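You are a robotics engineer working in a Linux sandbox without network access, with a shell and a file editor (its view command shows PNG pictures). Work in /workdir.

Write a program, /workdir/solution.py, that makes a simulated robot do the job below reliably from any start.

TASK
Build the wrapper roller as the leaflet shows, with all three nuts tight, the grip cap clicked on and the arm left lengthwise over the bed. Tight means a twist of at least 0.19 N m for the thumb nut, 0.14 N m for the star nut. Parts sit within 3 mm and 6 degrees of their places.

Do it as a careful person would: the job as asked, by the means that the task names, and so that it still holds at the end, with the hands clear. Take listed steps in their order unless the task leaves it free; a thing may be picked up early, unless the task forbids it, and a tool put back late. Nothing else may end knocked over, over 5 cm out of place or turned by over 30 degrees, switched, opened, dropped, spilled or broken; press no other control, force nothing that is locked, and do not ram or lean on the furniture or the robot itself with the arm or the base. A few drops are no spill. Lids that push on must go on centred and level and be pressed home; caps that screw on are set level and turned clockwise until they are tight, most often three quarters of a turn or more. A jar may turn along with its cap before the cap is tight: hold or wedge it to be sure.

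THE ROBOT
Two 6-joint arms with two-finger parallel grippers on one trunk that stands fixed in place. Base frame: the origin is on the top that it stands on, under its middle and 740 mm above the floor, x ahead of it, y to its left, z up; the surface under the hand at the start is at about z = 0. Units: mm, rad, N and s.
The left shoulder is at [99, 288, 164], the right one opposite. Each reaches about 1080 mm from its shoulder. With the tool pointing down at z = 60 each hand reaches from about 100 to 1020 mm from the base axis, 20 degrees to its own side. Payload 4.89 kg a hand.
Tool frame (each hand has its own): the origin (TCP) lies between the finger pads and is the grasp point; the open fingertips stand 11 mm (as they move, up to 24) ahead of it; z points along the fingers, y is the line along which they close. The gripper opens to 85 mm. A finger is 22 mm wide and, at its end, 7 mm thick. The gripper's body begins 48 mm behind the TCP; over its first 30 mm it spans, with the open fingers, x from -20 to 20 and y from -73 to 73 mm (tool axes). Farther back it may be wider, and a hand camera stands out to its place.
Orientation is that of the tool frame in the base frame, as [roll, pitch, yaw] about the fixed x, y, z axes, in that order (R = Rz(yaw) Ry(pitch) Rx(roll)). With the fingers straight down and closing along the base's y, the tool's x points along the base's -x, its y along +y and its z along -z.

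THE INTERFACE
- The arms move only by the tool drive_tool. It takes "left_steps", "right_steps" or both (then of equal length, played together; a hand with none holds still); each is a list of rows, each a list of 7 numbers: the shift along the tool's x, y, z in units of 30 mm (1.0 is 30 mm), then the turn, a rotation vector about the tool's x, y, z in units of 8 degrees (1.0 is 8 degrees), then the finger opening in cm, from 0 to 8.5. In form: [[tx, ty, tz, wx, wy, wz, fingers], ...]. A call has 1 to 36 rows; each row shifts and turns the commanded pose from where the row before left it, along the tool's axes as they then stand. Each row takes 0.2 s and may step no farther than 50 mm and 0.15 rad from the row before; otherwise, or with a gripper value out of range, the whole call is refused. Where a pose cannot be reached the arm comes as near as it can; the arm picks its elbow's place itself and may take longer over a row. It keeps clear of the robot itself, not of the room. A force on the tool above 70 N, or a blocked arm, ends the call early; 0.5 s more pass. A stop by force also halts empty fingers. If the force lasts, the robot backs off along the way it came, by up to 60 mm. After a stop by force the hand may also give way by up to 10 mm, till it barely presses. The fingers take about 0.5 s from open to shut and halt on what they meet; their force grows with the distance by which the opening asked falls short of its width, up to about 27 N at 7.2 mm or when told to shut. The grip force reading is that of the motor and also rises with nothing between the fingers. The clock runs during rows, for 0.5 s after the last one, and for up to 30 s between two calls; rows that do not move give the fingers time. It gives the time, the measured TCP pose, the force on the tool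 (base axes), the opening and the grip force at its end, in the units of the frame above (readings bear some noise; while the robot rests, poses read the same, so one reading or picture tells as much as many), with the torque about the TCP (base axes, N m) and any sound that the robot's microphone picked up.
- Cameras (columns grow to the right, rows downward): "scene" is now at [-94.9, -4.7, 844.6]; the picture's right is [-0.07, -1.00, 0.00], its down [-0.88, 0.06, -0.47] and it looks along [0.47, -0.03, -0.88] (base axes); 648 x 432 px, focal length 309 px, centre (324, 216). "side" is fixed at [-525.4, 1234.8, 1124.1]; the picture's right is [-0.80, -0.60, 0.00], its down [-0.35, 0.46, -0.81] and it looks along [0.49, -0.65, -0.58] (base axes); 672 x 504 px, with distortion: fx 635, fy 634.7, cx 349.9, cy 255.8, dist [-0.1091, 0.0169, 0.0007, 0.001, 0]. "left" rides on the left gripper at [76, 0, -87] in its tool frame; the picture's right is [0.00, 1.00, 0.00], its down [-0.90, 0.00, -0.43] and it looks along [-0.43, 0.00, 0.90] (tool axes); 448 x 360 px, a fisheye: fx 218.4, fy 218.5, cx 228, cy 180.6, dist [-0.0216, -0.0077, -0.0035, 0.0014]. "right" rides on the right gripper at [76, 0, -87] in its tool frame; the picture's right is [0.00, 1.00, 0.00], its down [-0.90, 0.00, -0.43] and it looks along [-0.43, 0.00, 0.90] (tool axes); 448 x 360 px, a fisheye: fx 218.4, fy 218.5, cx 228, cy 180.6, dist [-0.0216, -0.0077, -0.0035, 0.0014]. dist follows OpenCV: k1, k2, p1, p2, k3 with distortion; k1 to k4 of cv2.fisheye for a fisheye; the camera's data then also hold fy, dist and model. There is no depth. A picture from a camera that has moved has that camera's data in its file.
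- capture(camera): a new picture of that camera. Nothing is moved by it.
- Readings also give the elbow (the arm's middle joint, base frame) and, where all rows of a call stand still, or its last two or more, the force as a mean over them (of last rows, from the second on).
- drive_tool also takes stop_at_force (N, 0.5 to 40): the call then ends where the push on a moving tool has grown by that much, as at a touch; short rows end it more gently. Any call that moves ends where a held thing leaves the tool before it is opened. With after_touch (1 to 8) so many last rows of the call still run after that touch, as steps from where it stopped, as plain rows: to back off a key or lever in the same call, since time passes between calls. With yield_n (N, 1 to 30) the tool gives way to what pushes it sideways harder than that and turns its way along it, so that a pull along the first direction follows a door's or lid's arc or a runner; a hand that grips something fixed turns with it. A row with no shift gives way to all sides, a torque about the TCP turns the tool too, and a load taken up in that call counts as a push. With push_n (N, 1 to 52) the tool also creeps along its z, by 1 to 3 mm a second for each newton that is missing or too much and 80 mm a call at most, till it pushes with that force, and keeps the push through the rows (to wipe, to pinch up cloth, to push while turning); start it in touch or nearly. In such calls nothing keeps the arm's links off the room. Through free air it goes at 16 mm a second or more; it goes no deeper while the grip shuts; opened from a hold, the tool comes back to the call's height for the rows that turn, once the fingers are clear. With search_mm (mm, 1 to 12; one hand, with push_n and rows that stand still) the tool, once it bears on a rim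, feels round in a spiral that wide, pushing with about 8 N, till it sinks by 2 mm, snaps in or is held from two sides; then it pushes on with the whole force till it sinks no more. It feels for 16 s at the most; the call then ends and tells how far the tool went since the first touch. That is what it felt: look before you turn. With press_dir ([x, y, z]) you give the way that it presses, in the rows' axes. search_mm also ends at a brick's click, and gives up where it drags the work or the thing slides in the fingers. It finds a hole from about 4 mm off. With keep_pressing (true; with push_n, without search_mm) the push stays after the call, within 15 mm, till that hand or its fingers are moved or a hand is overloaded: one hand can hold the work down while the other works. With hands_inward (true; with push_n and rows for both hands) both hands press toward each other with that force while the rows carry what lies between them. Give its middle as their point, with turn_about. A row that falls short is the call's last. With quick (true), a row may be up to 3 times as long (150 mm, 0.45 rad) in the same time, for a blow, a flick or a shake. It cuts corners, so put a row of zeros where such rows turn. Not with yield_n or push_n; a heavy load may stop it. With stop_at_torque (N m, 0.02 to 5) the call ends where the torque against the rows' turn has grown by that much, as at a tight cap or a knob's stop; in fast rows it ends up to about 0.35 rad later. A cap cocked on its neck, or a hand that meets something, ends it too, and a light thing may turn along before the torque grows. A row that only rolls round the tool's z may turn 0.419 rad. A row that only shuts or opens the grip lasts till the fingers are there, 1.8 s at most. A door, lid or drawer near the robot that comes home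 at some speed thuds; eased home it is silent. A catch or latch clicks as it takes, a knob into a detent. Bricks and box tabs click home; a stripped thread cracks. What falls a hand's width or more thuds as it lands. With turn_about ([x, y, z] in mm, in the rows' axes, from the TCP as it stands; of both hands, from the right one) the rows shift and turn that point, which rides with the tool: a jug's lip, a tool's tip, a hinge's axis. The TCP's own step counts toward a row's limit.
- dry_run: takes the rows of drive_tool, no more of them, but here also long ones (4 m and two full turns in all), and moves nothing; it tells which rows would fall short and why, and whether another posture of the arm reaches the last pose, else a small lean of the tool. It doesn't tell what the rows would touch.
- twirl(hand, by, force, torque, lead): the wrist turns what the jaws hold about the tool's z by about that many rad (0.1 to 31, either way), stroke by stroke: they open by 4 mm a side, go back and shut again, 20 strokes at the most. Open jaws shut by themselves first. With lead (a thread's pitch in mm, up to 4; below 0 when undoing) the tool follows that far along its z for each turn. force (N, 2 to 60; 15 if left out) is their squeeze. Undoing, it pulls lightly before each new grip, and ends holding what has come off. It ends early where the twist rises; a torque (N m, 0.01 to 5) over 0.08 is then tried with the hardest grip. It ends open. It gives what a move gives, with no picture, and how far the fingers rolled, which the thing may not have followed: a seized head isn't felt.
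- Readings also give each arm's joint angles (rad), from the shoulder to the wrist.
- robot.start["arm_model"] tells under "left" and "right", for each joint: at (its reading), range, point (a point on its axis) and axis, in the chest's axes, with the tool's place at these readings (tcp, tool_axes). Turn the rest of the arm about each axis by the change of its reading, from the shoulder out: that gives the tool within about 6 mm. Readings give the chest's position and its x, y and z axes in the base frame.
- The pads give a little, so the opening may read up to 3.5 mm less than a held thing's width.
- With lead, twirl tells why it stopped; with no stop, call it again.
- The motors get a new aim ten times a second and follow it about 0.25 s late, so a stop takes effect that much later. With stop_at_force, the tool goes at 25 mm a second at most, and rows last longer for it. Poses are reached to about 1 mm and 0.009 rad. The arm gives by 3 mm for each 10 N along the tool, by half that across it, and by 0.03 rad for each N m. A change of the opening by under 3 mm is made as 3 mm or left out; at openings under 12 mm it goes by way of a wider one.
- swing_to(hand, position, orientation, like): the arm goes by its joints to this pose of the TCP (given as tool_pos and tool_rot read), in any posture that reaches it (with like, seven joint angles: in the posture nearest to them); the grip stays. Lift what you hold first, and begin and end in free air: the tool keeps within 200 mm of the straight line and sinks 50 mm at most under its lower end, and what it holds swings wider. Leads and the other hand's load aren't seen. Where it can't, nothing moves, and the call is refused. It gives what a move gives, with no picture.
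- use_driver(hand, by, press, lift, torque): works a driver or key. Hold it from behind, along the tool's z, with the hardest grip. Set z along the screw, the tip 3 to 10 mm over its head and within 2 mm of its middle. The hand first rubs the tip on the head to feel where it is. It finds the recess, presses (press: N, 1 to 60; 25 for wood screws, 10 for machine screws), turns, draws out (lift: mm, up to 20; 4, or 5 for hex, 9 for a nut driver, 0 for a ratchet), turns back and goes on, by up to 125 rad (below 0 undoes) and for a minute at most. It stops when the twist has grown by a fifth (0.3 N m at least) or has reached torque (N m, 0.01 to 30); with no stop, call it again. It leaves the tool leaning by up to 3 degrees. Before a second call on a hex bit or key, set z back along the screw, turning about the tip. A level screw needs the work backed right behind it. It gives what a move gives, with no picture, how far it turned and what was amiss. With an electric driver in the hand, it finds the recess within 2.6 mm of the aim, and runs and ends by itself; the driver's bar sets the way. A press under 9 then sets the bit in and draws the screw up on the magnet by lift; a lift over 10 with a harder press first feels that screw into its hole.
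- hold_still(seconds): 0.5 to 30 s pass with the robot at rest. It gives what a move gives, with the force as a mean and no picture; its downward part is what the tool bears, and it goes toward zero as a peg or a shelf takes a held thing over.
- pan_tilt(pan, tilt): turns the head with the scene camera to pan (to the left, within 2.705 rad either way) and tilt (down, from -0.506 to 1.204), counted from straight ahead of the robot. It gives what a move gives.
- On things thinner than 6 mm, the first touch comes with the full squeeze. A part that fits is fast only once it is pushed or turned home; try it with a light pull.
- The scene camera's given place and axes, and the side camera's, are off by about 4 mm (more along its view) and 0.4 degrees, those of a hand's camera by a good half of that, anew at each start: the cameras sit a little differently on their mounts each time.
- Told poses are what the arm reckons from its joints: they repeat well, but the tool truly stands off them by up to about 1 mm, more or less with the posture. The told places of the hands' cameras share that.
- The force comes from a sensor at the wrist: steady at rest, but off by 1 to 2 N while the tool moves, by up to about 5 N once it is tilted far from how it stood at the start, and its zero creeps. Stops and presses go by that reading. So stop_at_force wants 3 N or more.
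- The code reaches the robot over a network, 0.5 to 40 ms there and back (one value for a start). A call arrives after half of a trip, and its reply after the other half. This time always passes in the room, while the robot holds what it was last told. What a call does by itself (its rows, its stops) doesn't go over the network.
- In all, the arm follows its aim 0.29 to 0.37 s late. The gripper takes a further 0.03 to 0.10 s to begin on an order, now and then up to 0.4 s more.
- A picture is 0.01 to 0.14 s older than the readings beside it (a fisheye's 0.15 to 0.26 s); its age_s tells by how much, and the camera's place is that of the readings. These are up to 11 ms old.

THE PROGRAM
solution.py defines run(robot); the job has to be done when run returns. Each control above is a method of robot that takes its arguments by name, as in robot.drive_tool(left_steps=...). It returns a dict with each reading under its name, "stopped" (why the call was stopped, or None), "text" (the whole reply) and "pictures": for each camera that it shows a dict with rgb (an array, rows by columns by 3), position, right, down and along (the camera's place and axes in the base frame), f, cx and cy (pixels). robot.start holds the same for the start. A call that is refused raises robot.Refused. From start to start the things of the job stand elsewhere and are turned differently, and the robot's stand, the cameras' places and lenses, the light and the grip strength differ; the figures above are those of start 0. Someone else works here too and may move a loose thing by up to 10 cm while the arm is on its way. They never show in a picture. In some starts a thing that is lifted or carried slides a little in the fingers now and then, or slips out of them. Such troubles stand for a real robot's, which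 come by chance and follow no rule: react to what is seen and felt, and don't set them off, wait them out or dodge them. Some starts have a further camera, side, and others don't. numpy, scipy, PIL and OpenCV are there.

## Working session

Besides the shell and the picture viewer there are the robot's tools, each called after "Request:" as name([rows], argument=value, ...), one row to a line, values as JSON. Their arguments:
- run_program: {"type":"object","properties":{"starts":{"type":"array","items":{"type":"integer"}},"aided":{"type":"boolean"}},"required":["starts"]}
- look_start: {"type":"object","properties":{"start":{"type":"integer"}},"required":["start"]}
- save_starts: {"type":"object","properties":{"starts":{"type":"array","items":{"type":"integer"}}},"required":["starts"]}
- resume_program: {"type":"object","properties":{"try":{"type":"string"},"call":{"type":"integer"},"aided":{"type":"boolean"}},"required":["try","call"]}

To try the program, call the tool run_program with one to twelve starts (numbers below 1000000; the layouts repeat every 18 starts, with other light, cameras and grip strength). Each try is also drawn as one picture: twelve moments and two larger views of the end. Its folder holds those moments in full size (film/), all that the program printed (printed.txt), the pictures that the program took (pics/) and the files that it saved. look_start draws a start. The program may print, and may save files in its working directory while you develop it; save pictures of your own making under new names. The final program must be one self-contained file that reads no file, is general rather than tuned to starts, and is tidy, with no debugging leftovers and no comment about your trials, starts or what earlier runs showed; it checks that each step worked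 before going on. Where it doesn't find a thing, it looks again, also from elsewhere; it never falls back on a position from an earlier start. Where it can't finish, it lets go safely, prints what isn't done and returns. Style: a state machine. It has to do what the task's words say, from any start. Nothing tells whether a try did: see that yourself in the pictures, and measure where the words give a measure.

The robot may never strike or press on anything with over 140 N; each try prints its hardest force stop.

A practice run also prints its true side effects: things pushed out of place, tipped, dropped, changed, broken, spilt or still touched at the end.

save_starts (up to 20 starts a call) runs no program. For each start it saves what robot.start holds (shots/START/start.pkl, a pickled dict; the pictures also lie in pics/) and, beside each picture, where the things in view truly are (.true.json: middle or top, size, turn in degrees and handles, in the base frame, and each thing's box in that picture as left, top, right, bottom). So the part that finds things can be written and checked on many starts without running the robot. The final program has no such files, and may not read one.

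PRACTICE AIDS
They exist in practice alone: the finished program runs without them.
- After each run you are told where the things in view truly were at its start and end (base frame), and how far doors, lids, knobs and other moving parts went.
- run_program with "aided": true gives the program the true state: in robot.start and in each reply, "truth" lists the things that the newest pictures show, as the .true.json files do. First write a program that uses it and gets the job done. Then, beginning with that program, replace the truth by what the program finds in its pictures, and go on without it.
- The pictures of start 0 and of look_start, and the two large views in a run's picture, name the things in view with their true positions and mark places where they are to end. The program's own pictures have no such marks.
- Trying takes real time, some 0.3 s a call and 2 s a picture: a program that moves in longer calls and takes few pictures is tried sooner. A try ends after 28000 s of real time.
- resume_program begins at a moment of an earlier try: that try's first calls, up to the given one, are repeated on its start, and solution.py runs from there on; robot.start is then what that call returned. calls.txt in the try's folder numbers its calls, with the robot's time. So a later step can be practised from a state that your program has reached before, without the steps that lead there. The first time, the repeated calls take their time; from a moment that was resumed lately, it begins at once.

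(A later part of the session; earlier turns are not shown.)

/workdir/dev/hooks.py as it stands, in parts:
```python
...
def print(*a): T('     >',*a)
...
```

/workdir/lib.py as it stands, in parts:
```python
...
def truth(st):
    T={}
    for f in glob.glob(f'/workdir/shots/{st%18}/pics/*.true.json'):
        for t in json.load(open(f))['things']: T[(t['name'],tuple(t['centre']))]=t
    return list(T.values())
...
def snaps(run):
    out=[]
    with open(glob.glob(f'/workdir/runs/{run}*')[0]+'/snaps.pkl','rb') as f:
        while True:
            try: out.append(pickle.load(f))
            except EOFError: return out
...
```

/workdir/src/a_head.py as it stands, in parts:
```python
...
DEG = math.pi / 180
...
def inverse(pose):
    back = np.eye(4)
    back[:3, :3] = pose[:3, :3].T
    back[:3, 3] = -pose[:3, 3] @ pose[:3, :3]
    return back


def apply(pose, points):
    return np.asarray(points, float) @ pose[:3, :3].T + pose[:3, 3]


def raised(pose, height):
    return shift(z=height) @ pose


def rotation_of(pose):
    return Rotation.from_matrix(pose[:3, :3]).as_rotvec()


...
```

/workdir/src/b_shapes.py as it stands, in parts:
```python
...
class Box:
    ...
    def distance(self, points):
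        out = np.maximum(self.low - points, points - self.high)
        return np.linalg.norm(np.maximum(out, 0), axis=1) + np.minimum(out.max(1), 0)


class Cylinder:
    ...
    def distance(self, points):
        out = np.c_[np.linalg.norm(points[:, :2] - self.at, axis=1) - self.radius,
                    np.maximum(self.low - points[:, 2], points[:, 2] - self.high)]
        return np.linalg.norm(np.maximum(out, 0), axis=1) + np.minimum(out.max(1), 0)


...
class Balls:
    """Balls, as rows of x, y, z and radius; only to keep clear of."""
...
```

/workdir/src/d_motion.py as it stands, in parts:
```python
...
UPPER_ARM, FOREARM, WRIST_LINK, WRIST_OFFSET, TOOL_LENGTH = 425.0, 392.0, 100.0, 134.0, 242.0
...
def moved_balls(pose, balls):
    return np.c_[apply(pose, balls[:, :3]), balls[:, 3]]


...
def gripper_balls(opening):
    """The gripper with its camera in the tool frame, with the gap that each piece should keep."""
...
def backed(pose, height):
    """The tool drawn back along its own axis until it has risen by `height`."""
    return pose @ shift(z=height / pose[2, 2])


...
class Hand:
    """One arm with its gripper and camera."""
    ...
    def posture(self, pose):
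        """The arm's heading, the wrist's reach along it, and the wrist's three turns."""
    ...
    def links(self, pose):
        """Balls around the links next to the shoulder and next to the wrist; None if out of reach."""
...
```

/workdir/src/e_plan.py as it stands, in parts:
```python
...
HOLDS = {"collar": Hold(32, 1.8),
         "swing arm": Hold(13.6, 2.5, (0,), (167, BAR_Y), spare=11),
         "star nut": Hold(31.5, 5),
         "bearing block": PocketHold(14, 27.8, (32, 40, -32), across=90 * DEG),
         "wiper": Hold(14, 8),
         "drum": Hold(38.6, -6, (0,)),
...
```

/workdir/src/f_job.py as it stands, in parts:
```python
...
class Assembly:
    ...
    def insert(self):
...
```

```bash
cd /workdir && grep -n "===== 2 " -A22 runs/029_start23/trace.txt | cut -c1-220; grep -n "===== 5 " -A24 runs/029_start23/trace.txt | cut -c1-220
```

```text
83:120   196 ===== 2 upper pivot collar
84-121   196 PLAN left part [595.33 244.66  -0.  ] grasp [ 0.   0.  25.2  0.   0.   0. ] pick [ -4.36 547.11   0.     0.   -40.64] goal [ 0.  0.  0.  0.  0. 45.] cpu 0.2
85-121   196 PICK
86-122   201    l drive 22  [596.5, 244.3, 85.6] F [-0.21, 0.05, 0.89] M [-0.05, -0.04, 0.0] w 48.5  
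87-123   201    fit 27 pick q=0.85 seen=1.00 d= [-0.05  0.29  0.   -0.   -0.    0.  ] at [596.15 244.07   0.  ] -45.0
88-124   203    l drive 5  [596.4, 244.2, 57.3] F [-0.47, -0.3, -0.13] M [0.06, -0.01, 0.0] w 48.5  
89-125   205    l drive 9 {'force': 8} [595.6, 244.2, 25.0] F [-0.43, 0.29, 0.52] M [-0.06, -0.03, 0.01] w 48.5  
90-126   207    l drive 3  [595.5, 244.2, 25.1] F [-0.7, 0.02, 1.17] M [0.0, -0.04, 0.01] w 29.7  
91-127   207    fit 28 pick q=0.67 seen=0.72 d= [-0.71  0.28  0.   -0.   -0.   -0.  ] at [595.45 244.35   0.  ] -45.0
92-128   209    l drive 8  [596.2, 244.1, 85.0] F [-0.43, -0.23, -0.25] M [0.02, -0.03, -0.03] w 29.7  
93-128   209 CARRY
94-129   213 INSERT
95-130   213    fit 29 check_hold q=0.69 seen=0.72 d= [-0.25  0.24 -0.    0.    0.   -0.  ] at [406.56 128.76  91.7 ] -43.0
96-130   213    fit 30 locate q=0.86 seen=0.86 d= [ 0.55 -0.12  0.    0.   -0.   -0.64] at [404.67 136.37  -0.15] -87.6
97-131   215    l drive 7  [403.8, 135.7, 91.5] F [-0.29, -0.26, -0.21] M [0.01, -0.04, 0.0] w 29.7  
98-132   219    l drive 20 {'force': 5} [405.0, 136.6, 69.0] F [-0.1, -0.2, 1.1] M [-0.02, 0.02, 0.0] w 29.7 row 15: TOUCH 
99-133   221    l drive 11 {'force': 5} [403.8, 136.1, 68.9] F [-0.1, -0.6, 0.4] M [0.11, -0.05, 0.01] w 29.7 row 7: TOUCH 
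100-134   222    l drive 11 {'force': 5} [403.9, 136.1, 68.8] F [-0.3, 0.0, 0.4] M [-0.03, -0.06, -0.01] w 29.7 row 7: TOUCH 
101-135   224    l drive 11 {'force': 5} [404.9, 135.7, 68.9] F [-0.4, 0.3, 0.5] M [0.0, 0.01, 0.0] w 29.7 row 6: TOUCH 
102-136   226    l drive 11 {'force': 5} [405.0, 136.4, 68.5] F [-0.4, -0.1, 0.7] M [-0.02, -0.08, 0.01] w 29.7 row 6: TOUCH 
103-137   228    l drive 11 {'force': 5} [403.9, 136.7, 68.8] F [0.0, -0.2, 0.3] M [0.02, -0.1, 0.0] w 29.7 row 7: TOUCH 
104-138   230    l drive 11 {'force': 5} [404.2, 136.9, 68.8] F [-0.5, -0.7, 0.8] M [0.0, -0.08, 0.01] w 29.7 row 7: TOUCH 
105-139   232    l drive 11 {'force': 5} [404.5, 136.0, 68.7] F [0.2, 0.2, 0.6] M [-0.02, 0.01, 0.01] w 29.7 row 7: TOUCH 
--
133:162   279 ===== 2 upper pivot collar
134-162   279 SEARCH
135-168   286 loose [('colla', 599, 315, 0.72), ('star ', 375, -425, 0.79), ('beari', 193, -72, 0.81), ('beari', 189, 165, 0.74), ('wiper', 206, -329, 0.93), ('drum', 472, -425, 0.69), ('cover', 341, 247, 0.87), ('cover'
136:168   286 ===== 2 upper pivot collar
137-169   286 PLAN left part [599.03 315.21  -0.  ] grasp [ 0.   0.  25.2  0.   0.   0. ] pick [  3.13 532.5    0.     0.    -3.13] goal [ 0.  0.  0.  0.  0. 60.] cpu 0.2
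138-169   286 PICK
139-170   291    l drive 20  [598.6, 315.6, 85.2] F [-0.11, -0.13, 0.17] M [0.02, -0.04, 0.0] w 48.5  
140-171   291    fit 31 pick q=0.82 seen=1.00 d= [-0.51  0.06  0.    0.   -0.   -0.  ] at [599.4  315.27   0.  ] -0.0
141-172   293    l drive 5  [599.5, 315.7, 56.9] F [-0.3, -0.19, 0.06] M [0.0, -0.02, 0.01] w 48.5  
142-173   295    l drive 9 {'force': 8} [600.0, 314.8, 25.3] F [-0.12, -0.16, 0.11] M [0.03, -0.05, 0.0] w 48.5  
143-174   297    l drive 3  [599.9, 314.8, 25.5] F [-0.54, -0.13, 0.57] M [-0.01, -0.08, 0.01] w 29.7  
144-175   297    fit 32 pick q=0.79 seen=0.73 d= [ 0.53 -0.44  0.    0.   -0.   -0.  ] at [599.93 314.82   0.  ] -0.0
145-176   299    l drive 8  [599.5, 314.7, 85.3] F [-0.42, 0.03, -0.6] M [-0.06, -0.02, -0.02] w 29.7  
146-176   299 CARRY
147-177   304 INSERT
148-178   304    fit 33 check_hold q=0.73 seen=0.73 d= [-0.04 -0.02 -0.   -0.   -0.    0.  ] at [405.53 135.62  92.8 ] -27.2
149-178   304    fit 34 locate q=0.89 seen=0.80 d= [ 0.66 -0.4   0.    0.   -0.    0.29] at [404.3  136.52  -0.15] -87.3
150-179   306    l drive 6  [404.6, 136.8, 91.2] F [-0.01, -0.43, 0.17] M [0.05, 0.03, 0.01] w 29.7  
151-180   310    l drive 20 {'force': 5} [403.8, 136.3, 65.2] F [0.1, -0.5, 0.5] M [0.04, -0.01, 0.02] w 29.7 row 17: TOUCH 
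152-180   310 VERIFY
153-181   311    l drive 3  [403.8, 136.3, 65.1] F [-0.04, -0.45, 0.34] M [0.07, 0.0, 0.01] w 38.0  
154-182   313    l drive 7  [403.9, 136.5, 124.6] F [-0.47, 0.31, -0.19] M [-0.05, -0.03, -0.04] w 38.0  
155-183   313    fit 35 locate q=0.89 seen=0.84 d= [-0.03 -0.61 -0.   -0.   -0.   -0.21] at [404.51 136.52  -0.15] -87.5
156-183   313    fit 36 shows_seated q=0.66 seen=0.96 d= [-0.75 -0.27  0.16  0.1  -0.11 -0.  ] at [404.39 136.62  39.01] -27.4
157-183   313      > off seat [-0.11 -0.12  0.16  0.15 -0.05 60.07]
158-183   313 ===== 3 star nut
247:249   510 ===== 5 outer bearing block
248-252   520 PLAN right part [188.55 164.81   0.  ] grasp [  0.     8.68  43.72 -25.07  25.07  87.44] pick [ 53.46 626.65  20.1   25.44 -49.57] goal [0. 0. 0. 0. 0. 0.] cpu 0.3
249-252   520 PICK
250-253   527    r drive 34  [234.8, 164.4, 104.5] F [-0.57, -0.22, 0.78] M [0.0, -0.17, 0.02] w 29.7  
251-254   527    fit 49 pick q=0.68 seen=1.00 d= [ 0.16 -0.21 -0.   -0.    0.   -0.06] at [188.71 164.6   -0.  ] -90.7
252-255   529    r drive 5  [217.0, 164.2, 75.7] F [0.52, 0.89, 1.2] M [-0.11, 0.01, 0.07] w 29.7  
253-256   532    r drive 11 {'force': 8} [198.1, 164.7, 43.7] F [0.65, 0.99, 0.86] M [-0.1, 0.03, 0.08] w 29.7  
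254-257   533    r drive 3  [198.2, 164.6, 43.8] F [0.25, 1.18, 1.3] M [-0.12, -0.02, 0.08] w 13.9  
255-258   533    fit 50 pick q=0.55 seen=0.37 d= [ 0.06 -0.45  0.   -0.   -0.    0.33] at [188.76 164.15  -0.  ] -90.4
256-259   536    r drive 9  [226.6, 163.9, 103.3] F [-0.68, 0.51, 0.13] M [-0.07, -0.09, 0.04] w 13.9  
257-259   536 CARRY
258-260   541 INSERT
259-261   541    fit 51 check_hold q=0.51 seen=0.35 d= [ 1.42  0.75  0.   -0.    0.   -0.11] at [434.17 -99.83  80.65] -87.2
260-261   541    fit 52 locate q=0.71 seen=0.54 d= [ 0.5   0.17  0.   -0.    0.   -0.47] at [402.49 137.43  17.85] -86.5
261-262   544    r drive 8  [427.4, -99.5, 95.9] F [-0.38, 0.92, 1.17] M [-0.13, -0.16, 0.11] w 13.9  
262-263   548    r drive 22 {'force': 5} [428.2, -100.1, 67.4] F [-0.4, 1.0, 1.3] M [-0.13, -0.04, 0.09] w 13.9 row 19: TOUCH 
263-264   550    r drive 10 {'force': 5} [427.8, -100.0, 67.2] F [-0.4, 1.2, 1.2] M [-0.15, -0.16, 0.05] w 13.9 row 7: TOUCH 
264-265   552    r drive 10 {'force': 5} [427.1, -99.5, 67.4] F [-0.4, 1.5, 1.3] M [-0.23, -0.17, 0.08] w 13.9 row 7: TOUCH 
265-266   553    r drive 10 {'force': 5} [427.4, -99.1, 69.7] F [-0.3, 1.1, 0.8] M [-0.16, -0.08, 0.09] w 13.9 row 6: TOUCH 
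266-267   555    r drive 11 {'force': 5} [427.5, -99.8, 67.3] F [-1.2, 0.4, 0.8] M [-0.05, -0.18, -0.02] w 13.9 row 8: TOUCH 
267-268   557    r drive 10 {'force': 5} [426.9, -100.6, 67.0] F [-0.1, 1.9, 0.6] M [-0.14, -0.11, 0.07] w 13.9 row 7: TOUCH 
268-269   559    r drive 10 {'force': 5} [428.7, -99.6, 67.3] F [-0.4, 0.6, 1.0] M [-0.11, -0.12, 0.05] w 13.9 row 7: TOUCH 
269-270   561    r drive 10 {'force': 5} [428.0, -99.7, 68.8] F [0.1, 0.1, 0.8] M [-0.09, -0.02, 0.05] w 13.9 row 6: TOUCH 
270-271   563    r drive 11 {'force': 5} [427.8, -99.7, 67.3] F [-0.1, 0.9, 0.7] M [-0.11, -0.09, 0.01] w 13.9 row 8: TOUCH 
271-272   565    r drive 10 {'force': 5} [427.4, -100.6, 66.9] F [-0.1, 1.5, 0.4] M [-0.08, -0.15, 0.11] w 13.9 row 7: TOUCH 
--
297:293   613 ===== 5 outer bearing block
298-293   613 SEARCH
299-301   634 loose [('wiper', 206, -329, 0.93), ('drum', 472, -425, 0.69), ('cover', 341, 247, 0.87), ('cover', 164, 108, 0.83), ('thumb', 334, -302, 0.82), ('thumb', 409, -280, 0.8), ('grip', 404, 431, 0.85), ('cap', 3
300:301   634 ===== 5 outer bearing block
301-304   644 PLAN right part [189.05 163.93  -0.  ] grasp [  0.     8.68  43.72 -25.07  25.07  87.44] pick [ 53.25 623.82  19.75  25.71 -50.39] goal [0. 0. 0. 0. 0. 0.] cpu 0.3
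302-304   644 PICK
303-305   651    r drive 34  [239.2, 162.4, 101.3] F [-0.43, 0.07, 0.96] M [0.01, -0.08, -0.01] w 30.4  
304-306   651    fit 53 pick q=0.64 seen=1.00 d= [-0.82 -0.42  0.   -0.    0.    0.81] at [189.16 164.44   0.  ] -90.9
305-307   653    r drive 5  [217.2, 164.2, 75.4] F [-0.16, 0.94, 1.01] M [-0.13, -0.08, 0.07] w 30.4  
306-308   656    r drive 10 {'force': 8} [197.4, 163.6, 43.7] F [-0.41, 1.29, 0.8] M [-0.13, -0.09, 0.09] w 30.4  
307-309   657    r drive 3  [197.4, 163.6, 43.8] F [-0.5, 1.23, 0.97] M [-0.16, -0.09, 0.1] w 13.9  
308-310   657    fit 54 pick q=0.47 seen=0.33 d= [-0.88 -0.48 -0.   -0.   -0.    0.7 ] at [188.29 163.96   0.  ] -90.2
309-311   660    r drive 9  [226.5, 163.4, 103.7] F [-1.1, 0.7, 0.13] M [-0.05, -0.13, 0.04] w 13.9  
310-311   660 CARRY
311-312   665 INSERT
312-313   665    fit 55 check_hold q=0.46 seen=0.30 d= [-0.1 -0.   0.  -0.   0.   0.1] at [436.86 -99.38  79.29] -86.7
313-313   665    fit 56 locate q=0.79 seen=0.68 d= [ 0.49  0.08  0.    0.   -0.   -0.35] at [402.05 137.03  17.85] -86.9
314-314   668    r drive 8  [423.4, -100.5, 96.3] F [-0.31, 0.57, 0.79] M [-0.09, -0.07, 0.07] w 13.9  
315-315   672    r drive 22 {'force': 5} [424.7, -100.6, 65.1] F [-1.0, 0.3, 1.8] M [-0.07, -0.13, 0.05] w 13.9 row 20: TOUCH 
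316-315   672 VERIFY
317-316   674    r drive 3  [424.7, -100.6, 65.0] F [-0.82, 0.46, 1.38] M [-0.08, -0.16, 0.04] w 22.1  
318-317   676    r drive 7  [461.8, -98.7, 125.1] F [-0.83, 0.48, 0.89] M [-0.07, -0.17, 0.07] w 22.1  
319-318   676    fit 57 locate q=0.78 seen=0.87 d= [-0.18  0.28  0.   -0.   -0.    0.13] at [401.76 137.2   17.85] -86.7
320-318   676    fit 58 shows_seated q=0.69 seen=0.79 d= [ 0.01 -0.26  0.09  0.06 -0.01 -1.46] at [ 415.08 -100.54   20.94] -88.0
321-318   676      > off seat [ 0.01 -0.26  0.09  0.06 -0.01 -1.26]
322-318   676 ===== 6 wiper
323-320   680   dry left hand would fall short: row 23, 24, 25, 26, 27, 28 (row 23: the arm would meet the other arm; short by 96.0 mm and 0.105 rad; another posture of the arm rea
324-321   680   dry left hand would fall short: row 23, 24, 25, 26, 27, 28 (row 23: the arm would meet the other arm; short by 96.0 mm and 0.017 rad; another posture of the arm rea
```

```bash
cd /workdir && grep "===== 6 " -A24 runs/029_start20/trace.txt | cut -c1-250; grep "===== 8 " -B12 -A8 runs/029_start24/trace.txt | head -40 | cut -c1-250; cat runs/029_start2[0-4]/trace.txt runs/029_start19/trace.txt | grep " dry " | sed -E 's/.*\(row [0-9]+: ([^;]*);.*/\1/' | sort | uniq -c; ls runs/029_start21/pics | wc -l; awk '{print $NF}' runs/029_start21/calls.txt | sort | uniq -c
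```

```text
222   494 ===== 6 wiper
224   499 PLAN right part [ 227.35 -420.8    -0.  ] grasp [ -2.54   0.    34.32   0.   -15.     0.  ] pick [ -45.59  181.28   14.62   -3.39 -167.25] goal [0. 0. 0. 0. 0. 0.] cpu 0.3
224   499 PICK
225   506    r drive 29  [242.8, -430.6, 94.4] F [-0.71, 0.27, 0.68] M [-0.05, -0.14, -0.01] w 30.4  
226   506    fit 51 pick q=0.84 seen=1.00 d= [ 0.22 -0.26  0.    0.    0.    0.11] at [ 224.94 -419.31    0.  ] 147.7
227   507    r drive 5  [234.3, -425.6, 66.4] F [-0.59, 0.22, 0.29] M [-0.03, -0.09, -0.03] w 30.4  
228   510    r drive 10 {'force': 8} [227.6, -420.3, 34.6] F [-0.37, 0.05, 0.43] M [-0.01, -0.07, -0.01] w 30.4  
229   512    r drive 3  [227.6, -420.3, 34.7] F [-0.44, 0.3, 0.81] M [-0.05, -0.08, 0.0] w 14.0  
230   512    fit 52 pick q=0.73 seen=0.78 d= [0.21 0.25 0.   0.   0.   0.08] at [ 225.15 -419.06    0.  ] 147.8
231   513    r drive 8  [227.4, -420.1, 42.6] F [-0.6, 0.5, -1.0] M [-0.09, -0.07, -0.02] w 14.0  
231   513   !! Setback the right arm did not get there (None)
231   513      > PICK: the right arm did not get there (None)
231   513 RECOVER
231   513 CARRY
232   514   !! Setback the right arm did not get there (None)
232   514      > CARRY: the right arm did not get there (None)
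232   514 RECOVER
233   515    r drive 4 {'force': 15} [227.4, -420.1, 43.2] F [-0.7, 0.47, -0.66] M [-0.1, -0.11, -0.01] w 14.0  
233   515 CARRY
234   516   !! Setback the right arm did not get there (None)
234   516      > CARRY: the right arm did not get there (None)
234   516 RECOVER
235   517    r drive 4 {'force': 15} [227.4, -420.1, 43.2] F [-0.66, 0.51, -0.71] M [-0.12, -0.05, 0.0] w 14.0  
235   517 CARRY
236   518   !! Setback the right arm did not get there (None)
262   552 CARRY
264   564 INSERT
265   564    fit 60 check_hold q=0.55 seen=0.72 d= [-1.06  0.66 -0.    0.    0.   -0.07] at [322.07   0.79  83.25] 89.3
265   564    fit 61 locate q=0.54 seen=0.24 d= [ 0.54 -0.04  0.    0.   -0.   -0.07] at [360.48 145.45  18.42] -89.7
266   567    r drive 9  [348.0, -0.4, 67.3] F [0.05, 1.49, -3.0] M [-0.16, 0.09, -0.15] w 38.8  
267   571    r drive 14 {'force': 5} [349.0, -1.2, 49.7] F [2.35, 1.21, -2.23] M [-0.03, -0.07, -0.38] w 38.8  
267   571 VERIFY
268   572    r drive 3  [347.8, -1.5, 49.6] F [-1.24, 1.18, -0.8] M [-0.09, 0.1, -0.1] w 44.0  
269   575    r drive 8  [271.7, -1.8, 109.1] F [0.62, 1.47, -0.54] M [-0.16, -0.01, -0.18] w 43.1  
270   575    fit 62 locate q=0.59 seen=0.46 d= [-0.23  0.16 -0.    0.   -0.    0.02] at [364.57 145.68  18.42] -89.7
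270   575    fit 63 shows_seated q=0.80 seen=0.88 d= [ 0.05  0.1   0.3  -0.   -0.01 -0.01] at [365.32  -1.37  30.82] 90.1
270   575      > off seat [  1.95  -0.11   0.3    0.02  -0.   179.78]
270   575 ===== 8 inner cover
270   575   !! Setback the right arm has no clear way
270   575      > PLAN: the right arm has no clear way
270   575 RECOVER
271   576    r drive 3  [271.7, -1.8, 109.1] F [1.01, 1.74, -0.59] M [-0.19, 0.0, -0.22] w 49.3  
272   578    r drive 8  [223.5, -2.4, 147.0] F [0.4, 1.0, 0.1] M [-0.1, 0.0, -0.1] w 49.3  
272   578   !! Setback the right arm did not get there (None)
272   578      > RECOVER: the right arm did not get there (None)
272   578 RECOVER
     90 the arm would meet the other arm
     18 the arm would meet the robot's body
186
     89 capture
    349 drive_tool
     45 dry_run
```

```bash
cd /workdir && python3 -c "
import pickle
s=pickle.load(open('shots/0/start.pkl','rb'))
for k,v in s['arm_model']['right'].items(): print(k,v)
print([k for k in s])
"; python3 - <<'E'
import sys; sys.path.insert(0,'/workdir')
from lib import *
for st in range(18):
    T=truth(st); b=[t for t in T if t['name']=='roller bed'][0]; a=[t for t in T if t['name']=='swing arm']
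    print(st,'bed',b['centre'][:2],b['yaw'],'arm',[(x['centre'][:2],x['yaw']) for x in a], 'drum',[(x['centre'][:2],x['yaw']) for x in T if x['name']=='steel drum'],'wiper',[(x['centre'][:2],x['yaw']) for x in T if x['name']=='dough wiper'])
print({t['name'] for t in truth(0)})
E
```

```text
at [0.3461, 0.20787, 0.0, 1.57429, 1.7825, 1.57027, 0.34662]
range [[-2.96706, 2.96706], [-1.65806, 1.95477], [0.0, 0.0], [0.03491, 2.86234], [-1.15192, 4.76475], [-2.96706, 2.96706], [-3.05433, 3.05433]]
point [[60.0, -420.0, 0.0], [13.2, -290.2, 0.0], [13.2, -290.2, 0.0], [140.2, -383.7, 415.9], [500.7, -253.7, 333.6], [457.6, -134.2, 333.6], [551.7, -100.2, 233.7]]
axis [[0.0, 0.0, 1.0], [-0.3392, 0.9407, 0.0], [0.0, 0.0, 0.0], [-0.3392, 0.9407, 0.0], [0.3392, -0.9407, 0.0], [-0.9407, -0.3392, -0.0003], [0.0001, 0.0006, -1.0]]
slides [False, False, False, False, False, False, False]
tcp [551.7, -100.1, 91.6]
tool_axes [[-1.0, 0.0005, -0.0001], [0.0005, 1.0, 0.0006], [0.0001, 0.0006, -1.0]]
['stopped', 'text', 'time_s', 'left_tool_pos', 'left_tool_rot', 'left_ft_force', 'left_torque', 'left_gripper_width', 'left_gripper_force', 'left_joint angles', 'left_elbow', 'right_tool_pos', 'right_tool_rot', 'right_ft_force', 'right_torque', 'right_gripper_width', 'right_gripper_force', 'right_joint angles', 'right_elbow', 'chest position', 'chest axes', 'head pan, tilt', 'pictures', 'arm_model']
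0 bed [408.0, 29.0] -86.0 arm [([216.0, 24.0], -92.0)] drum [([471.0, -303.0], 15.0)] wiper [([289.0, -455.0], -11.0)]
1 bed [365.0, -122.0] -86.0 arm [([213.0, -161.0], -90.0)] drum [([493.0, -490.0], 12.0)] wiper [([120.0, -95.0], 105.0)]
2 bed [419.0, 27.0] 87.0 arm [([257.0, 104.0], -94.0)] drum [([546.0, -288.0], -32.0)] wiper [([225.0, -419.0], 148.0)]
3 bed [402.0, -65.0] -93.0 arm [([254.0, -30.0], -91.0)] drum [([489.0, -396.0], -17.0)] wiper [([304.0, -468.0], 114.0)]
4 bed [365.0, 76.0] -92.0 arm [([169.0, 100.0], -96.0)] drum [([461.0, -244.0], 11.0)] wiper [([117.0, -234.0], 104.0)]
5 bed [411.0, -18.0] -87.0 arm [([263.0, -61.0], -90.0)] drum [([474.0, -423.0], 15.0)] wiper [([205.0, -328.0], 92.0)]
6 bed [365.0, -10.0] -90.0 arm [([211.0, 2.0], -88.0)] drum [([419.0, -356.0], -3.0)] wiper [([43.0, -133.0], -37.0)]
7 bed [415.0, -60.0] -90.0 arm [([221.0, -71.0], -75.0)] drum [([495.0, -392.0], 7.0)] wiper [([210.0, -419.0], -96.0)]
8 bed [410.0, -49.0] -89.0 arm [([213.0, -58.0], -82.0)] drum [([493.0, -409.0], 9.0)] wiper [([306.0, -294.0], 169.0)]
9 bed [422.0, -13.0] -87.0 arm [([263.0, -75.0], -92.0)] drum [([501.0, -409.0], -1.0)] wiper [([262.0, -372.0], -7.0)]
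10 bed [414.0, 46.0] -84.0 arm [([252.0, 84.0], -85.0)] drum [([479.0, -329.0], -1.0)] wiper [([231.0, -384.0], 4.0)]
11 bed [424.0, -254.0] -89.0 arm [([224.0, -295.0], -75.0)] drum [([540.0, -601.0], -24.0)] wiper [([257.0, -647.0], 74.0)]
12 bed [366.0, -92.0] -94.0 arm [([224.0, -94.0], -89.0)] drum [([389.0, -477.0], 12.0)] wiper [([98.0, -254.0], 17.0)]
13 bed [406.0, -55.0] -94.0 arm [([250.0, -95.0], -93.0)] drum [([452.0, -380.0], 2.0)] wiper [([248.0, -381.0], 35.0)]
14 bed [302.0, -53.0] -92.0 arm [([133.0, -94.0], -83.0)] drum [([429.0, -410.0], 19.0)] wiper [([283.0, -462.0], -32.0)]
15 bed [400.0, -270.0] -89.0 arm [([221.0, -274.0], -79.0)] drum [([534.0, -604.0], -15.0)] wiper [([274.0, -593.0], -50.0)]
16 bed [401.0, -59.0] -91.0 arm [([219.0, -75.0], -96.0)] drum [([509.0, -413.0], -11.0)] wiper [([206.0, -312.0], -34.0)]
17 bed [413.0, 34.0] -94.0 arm [([236.0, 33.0], -86.0)] drum [([547.0, -304.0], -20.0)] wiper [([102.0, -263.0], 26.0)]
{'star nut', 'dough wiper', 'wooden grip', 'steel drum', 'roller bed', 'grip cap', 'brass collar', 'swing arm', 'bearing block', 'thumb nut', 'bearing cover'}
```

```bash
cd /workdir && cat > t3.py <<'E'
from lib import *
class Fake:
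    class Refused(Exception): pass
    def __init__(s,st): s.start=pickle.load(open(f'shots/{st}/start.pkl','rb'))
s=snaps('029_start20'); d=[d for d in s if d['n']==231][0]
h=Hand(Fake(2),'right')
take=d['part'][1]@d['plan']['grasp']
for p in (take,raised(take,8),raised(take,14),backed(take,60),backed(raised(take,14),46)):
    inner,outer=h.links(p); b=moved_balls(p,gripper_balls(14)); g=Balls(inner).distance(b[:,:3])-b[:,3]
    heading,reach,pitch,_,roll=h.posture(p)
    wrist=np.array([reach,0,p[2,3]-TOOL_LENGTH*p[2,2]-h.shoulder[2]]); joint=wrist-WRIST_LINK*np.array([math.cos(pitch),0,-math.sin(pitch)])
    span=math.hypot(joint[0],joint[2]); rise=math.atan2(joint[2],joint[0])+math.acos((UPPER_ARM**2+span**2-FOREARM**2)/(2*UPPER_ARM*span))
    g2=Balls(inner).distance(outer[-12:,:3])-outer[-12:,3]
    print(np.array(h.posture(p))*[57.3,1,57.3,57.3,57.3],'gap',g.min().round(),gripper_balls(14)[g.argmin()],'wrist gap',g2.min().round(),'span',round(span),'joint2',round(math.pi/2-rise,3))
print(h.shoulder)
E
python3 t3.py; grep -h " dry " runs/029_start2[0134]/trace.txt | grep body | cut -c1-200 | head -5
```

```text
[ -45.61  178.32   14.61   -3.44 -167.05] gap 45.0 [   0.    0. -108.   44.] wrist gap 28.0 span 153 joint2 -0.611
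[ -45.61  178.32   14.61   -3.44 -167.05] gap 44.0 [   0.    0. -108.   44.] wrist gap 35.0 span 160 joint2 -0.638
[ -45.61  178.32   14.61   -3.44 -167.05] gap 43.0 [   0.    0. -108.   44.] wrist gap 40.0 span 165 joint2 -0.657
[ -44.52  196.55   14.67   -3.16 -168.11] gap 65.0 [   0.    0. -108.   44.] wrist gap 88.0 span 214 joint2 -0.674
[ -44.76  192.33   14.66   -3.22 -167.88] gap 60.0 [   0.    0. -108.   44.] wrist gap 85.0 span 212 joint2 -0.693
[  59.8 -420.1  163.9]
323   684   dry right hand would fall short: row 10 (row 10: the arm would meet the robot's body; short by 32.0 mm and 0.0 rad; another posture of the arm reaches the last pose
324   684   dry right hand would fall short: row 10 (row 10: the arm would meet the robot's body; short by 32.0 mm and 0.0 rad; another posture of the arm reaches the last pose
325   684   dry right hand would fall short: row 9 (row 9: the arm would meet the robot's body; short by 32.0 mm and 0.0 rad; another posture of the arm reaches the last pose)
326   684   dry right hand would fall short: row 9 (row 9: the arm would meet the robot's body; short by 32.0 mm and 0.0 rad; another posture of the arm reaches the last pose)
327   684   dry right hand would fall short: row 10 (row 10: the arm would meet the robot's body; short by 7.0 mm and 0.0 rad; another posture of the arm reaches the last pose)
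```

```bash
cd /workdir && grep -E "fit (57|58|59) " runs/029_start24/trace.txt | cut -c1-200; grep -A22 "===== 9 " runs/029_start19/trace.txt | grep -E "fit|PLAN|loose|!!" | cut -c1-220; python3 - <<'E'
import cv2,numpy as np
ims=[cv2.imread(f'/workdir/runs/029_start24/fit{n:03d}.jpg') for n in (57,59)]+[cv2.imread(f'/workdir/runs/029_start19/fit{n:03d}.jpg') for n in (45,81)]
cv2.imwrite('/workdir/v/a.png',np.hstack([cv2.resize(i,(330,330)) for i in ims]))
E
```

```text
246   524    fit 57 pick q=0.40 seen=1.00 d= [-0.29 -0.41 -0.    0.   -0.    0.79] at [ 421.74 -355.79   27.3 ] -91.1
257   544    fit 58 pick q=0.48 seen=1.00 d= [-1.08 -0.19  0.   -0.    0.   -0.59] at [ 422.16 -355.59   27.3 ] -92.8
261   549    fit 59 pick q=0.41 seen=0.76 d= [-0.47 -0.01 -0.    0.   -0.   -0.51] at [ 421.7 -355.6   27.3] -93.3
265   564 PLAN left part [480.97 147.9   -0.  ] grasp [ 0.    0.   19.46  0.    0.    0.  ] pick [-17.36 482.95   0.    -0.    36.53] goal [0. 0. 0. 0. 0. 0.] cpu 0.1
267   570    fit 68 pick q=0.64 seen=1.00 d= [ 0.    0.46 -0.    0.   -0.   -0.74] at [480.97 148.36  -0.  ] 18.4
267   570   !! Setback the cover is no longer where it was
275   580 loose [('colla', 243, 164, 0.76), ('thumb', 254, -512, 0.8), ('thumb', 287, -420, 0.78), ('grip', 320, 349, 0.74), ('cap', 143, 197, 0.84), ('cover', 481, 148, 0.55)]
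276   580 PLAN left part [481.47 147.98  -0.  ] grasp [ 0.    0.   19.46  0.    0.    0.  ] pick [-17.34 483.34   0.    -0.    36.41] goal [0. 0. 0. 0. 0. 0.] cpu 0.1
278   584    fit 69 pick q=0.62 seen=1.00 d= [-0.21  0.28 -0.    0.   -0.   -0.48] at [481.25 148.25  -0.  ] 18.6
278   584   !! Setback the cover is no longer where it was
286   595 loose [('colla', 243, 164, 0.76), ('thumb', 254, -512, 0.8), ('thumb', 287, -420, 0.78), ('grip', 320, 349, 0.74), ('cap', 143, 197, 0.84), ('cover', 482, 148, 0.53)]
288   600 PLAN right part [481.52 147.78  -0.  ] grasp [ 0.    0.   19.46  0.    0.    0.  ] pick [ 42.5  694.41  -0.     0.   -23.71] goal [  0.   0.   0.   0.   0. 180.] cpu 0.2
291   609    fit 70 pick q=0.79 seen=1.00 d= [-0.    0.28 -0.    0.   -0.    0.55] at [480.65 148.93  -0.  ] 19.3
295   614    fit 71 pick q=0.75 seen=0.80 d= [ 0.02  0.44  0.    0.   -0.   -0.07] at [480.66 149.37  -0.  ] 19.3
298   623    fit 72 check_hold q=0.83 seen=0.80 d= [ 0.   -0.19  0.   -0.   -0.    0.03] at [ 384.61 -205.35   98.1 ] 97.3
298   623    fit 73 locate q=0.67 seen=0.71 d= [ 0.24  0.04  0.    0.   -0.   -0.33] at [353.71  33.11  17.97] -83.0
303   632    fit 74 locate q=0.65 seen=0.60 d= [ 0.32 -0.76  0.    0.    0.    0.49] at [354.98  33.28  17.97] -83.3
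303   632    fit 75 shows_seated q=0.73 seen=0.95 d= [-0.31 -0.49 -0.17  0.01 -0.28  0.44] at [ 383.12 -202.79   47.29] 97.5
```

View /workdir/v/a.png

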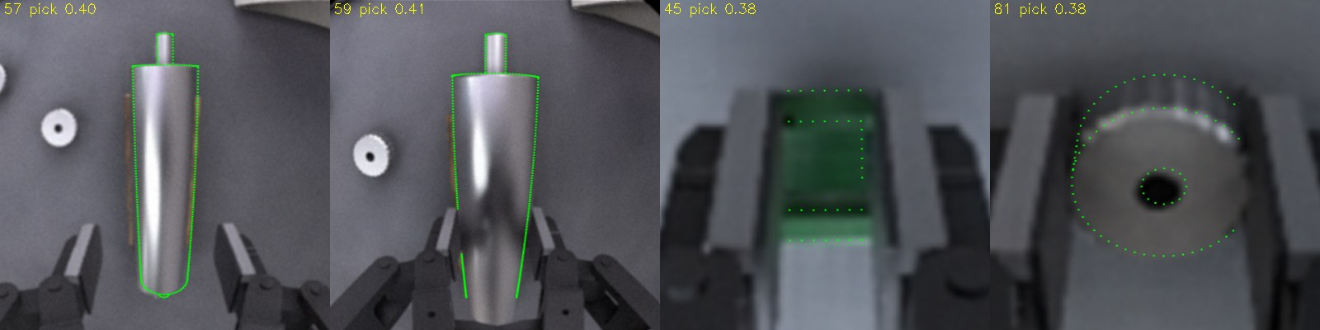

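```bash
cd /workdir && cat > t3.py <<'E'
from lib import *
rows={}
for run in ('029_start19','029_start20','029_start21','029_start23','029_start24'):
    for d in snaps(run):
        if d['state'] in('CARRY','VERIFY','FASTEN','PRESS') and d['held'] is not None:
            k=d['part'][0]; g=d['plan']['grasp']
            if d['state']=='VERIFY' and k in('star nut','thumb nut','cap'): continue
            e=d['held']@g   # error of the part in the tool frame
            sp=apply(d['held'],(*HOLDS[k].spot,HOLDS[k].floor+4))-apply(inverse(g),(*HOLDS[k].spot,HOLDS[k].floor+4))
            rows.setdefault((k,'pick' if d['state']=='CARRY' else 'hover'),[]).append(np.r_[sp,rotation_of(e)/DEG,d['busy']])
for k,v in sorted(rows.items()):
    v=np.array(v); print(k,len(v),'mean',v.mean(0)[:6],'sd',v.std(0)[:6],'y',v[:,1].round(1))
E
python3 t3.py
```

```text
('bearing block', 'hover') 10 mean [0.08 0.12 0.31 0.   0.01 0.03] sd [0.68 0.4  0.56 0.36 0.23 0.36] y [ 0.2  0.1  0.4 -0.3 -0.9  0.2  0.3  0.2  0.5  0.5]
('bearing block', 'pick') 12 mean [ 0.19 -0.11  0.33  0.02  0.01 -0.06] sd [0.8  0.53 0.51 0.33 0.21 0.35] y [ 0.5 -0.6 -0.5 -0.7 -1.1 -0.   0.3 -0.6  0.2  0.2  0.5  0.5]
('cap', 'hover') 2 mean [-0.07  0.36  0.    0.03 -0.03  0.01] sd [0.12 0.07 0.5  0.   0.03 0.03] y [0.4 0.3]
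('cap', 'pick') 2 mean [-0.09  0.41  0.    0.03 -0.03  0.01] sd [0.11 0.01 0.5  0.   0.03 0.03] y [0.4 0.4]
('collar', 'hover') 12 mean [-0.08  0.08  0.09  0.02  0.05 -0.  ] sd [0.63 0.18 0.3  0.18 0.09 0.22] y [ 0.3 -0.3  0.   0.2  0.4  0.1  0.1  0.   0.1  0.  -0.2  0.1]
('collar', 'pick') 15 mean [-0.02  0.18  0.05 -0.01  0.02 -0.01] sd [0.57 0.18 0.28 0.17 0.1  0.19] y [ 0.1  0.  -0.   0.2  0.5  0.3  0.2  0.6  0.   0.1  0.4  0.1 -0.1  0.2  0.1]
('cover', 'hover') 6 mean [-0.33  0.17 -0.21 -0.11 -0.1   0.16] sd [0.28 0.1  0.37 0.16 0.08 0.28] y [0.1 0.2 0.3 0.1 0.2 0.1]
('cover', 'pick') 6 mean [-0.24  0.12 -0.21 -0.11 -0.1   0.07] sd [0.3  0.26 0.37 0.16 0.08 0.25] y [-0.3  0.4  0.4  0.1 -0.1  0.2]
('drum', 'hover') 4 mean [-0.53  0.49  0.05  0.03  0.11 -0.  ] sd [0.47 0.63 0.13 0.29 0.23 0.22] y [ 1.1 -0.3  1.1  0.1]
('drum', 'pick') 4 mean [-0.07  0.22  0.05  0.03  0.11 -0.45] sd [0.34 0.7  0.13 0.29 0.23 0.71] y [ 0.5 -0.2  1.2 -0.6]
('grip', 'hover') 2 mean [ 0.3   0.29 -0.   -0.18  0.    0.02] sd [0.07 0.07 0.3  0.09 0.   0.1 ] y [0.2 0.4]
('grip', 'pick') 2 mean [-0.25  0.14 -0.   -0.18  0.    0.  ] sd [0.06 0.16 0.3  0.09 0.   0.1 ] y [-0.   0.3]
('star nut', 'hover') 5 mean [-0.1   0.36 -0.17 -0.12  0.01 -0.71] sd [0.39 0.1  0.21 0.21 0.24 1.97] y [0.5 0.3 0.4 0.4 0.2]
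('star nut', 'pick') 5 mean [-0.16  0.27 -0.17 -0.13  0.01 -0.5 ] sd [0.4  0.13 0.21 0.21 0.24 1.69] y [0.5 0.1 0.3 0.3 0.1]
('swing arm', 'hover') 5 mean [ 0.18  0.03  0.26 -0.05 -0.29  0.1 ] sd [0.46 0.21 0.38 0.15 0.16 0.32] y [ 0.3  0.2  0.  -0.2 -0.2]
('swing arm', 'pick') 5 mean [-0.04  0.22  0.28 -0.11  0.03  0.13] sd [0.46 0.18 0.33 0.16 0.17 0.31] y [ 0.5  0.4  0.2  0.1 -0. ]
('thumb nut', 'hover') 6 mean [-0.3   0.23  0.22 -0.18 -0.01 -0.12] sd [0.45 0.21 0.27 0.15 0.15 0.11] y [ 0.3  0.5  0.2  0.5  0.1 -0.1]
('thumb nut', 'pick') 8 mean [-0.18  0.4   0.12 -0.12 -0.01 -0.09] sd [0.54 0.4  0.34 0.16 0.14 0.12] y [ 0.1 -0.2  1.3  0.5  0.4  0.4  0.4  0.4]
('wiper', 'hover') 4 mean [-0.11  0.33  0.23  0.05  0.04 -0.07] sd [0.42 0.23 0.14 0.09 0.15 0.26] y [0.7 0.3 0.  0.3]
('wiper', 'pick') 12 mean [-0.11  0.23  0.36  0.1  -0.06  0.07] sd [0.24 0.06 0.12 0.06 0.11 0.1 ] y [0.3 0.2 0.2 0.2 0.2 0.2 0.2 0.2 0.2 0.4 0.3 0.1]
```

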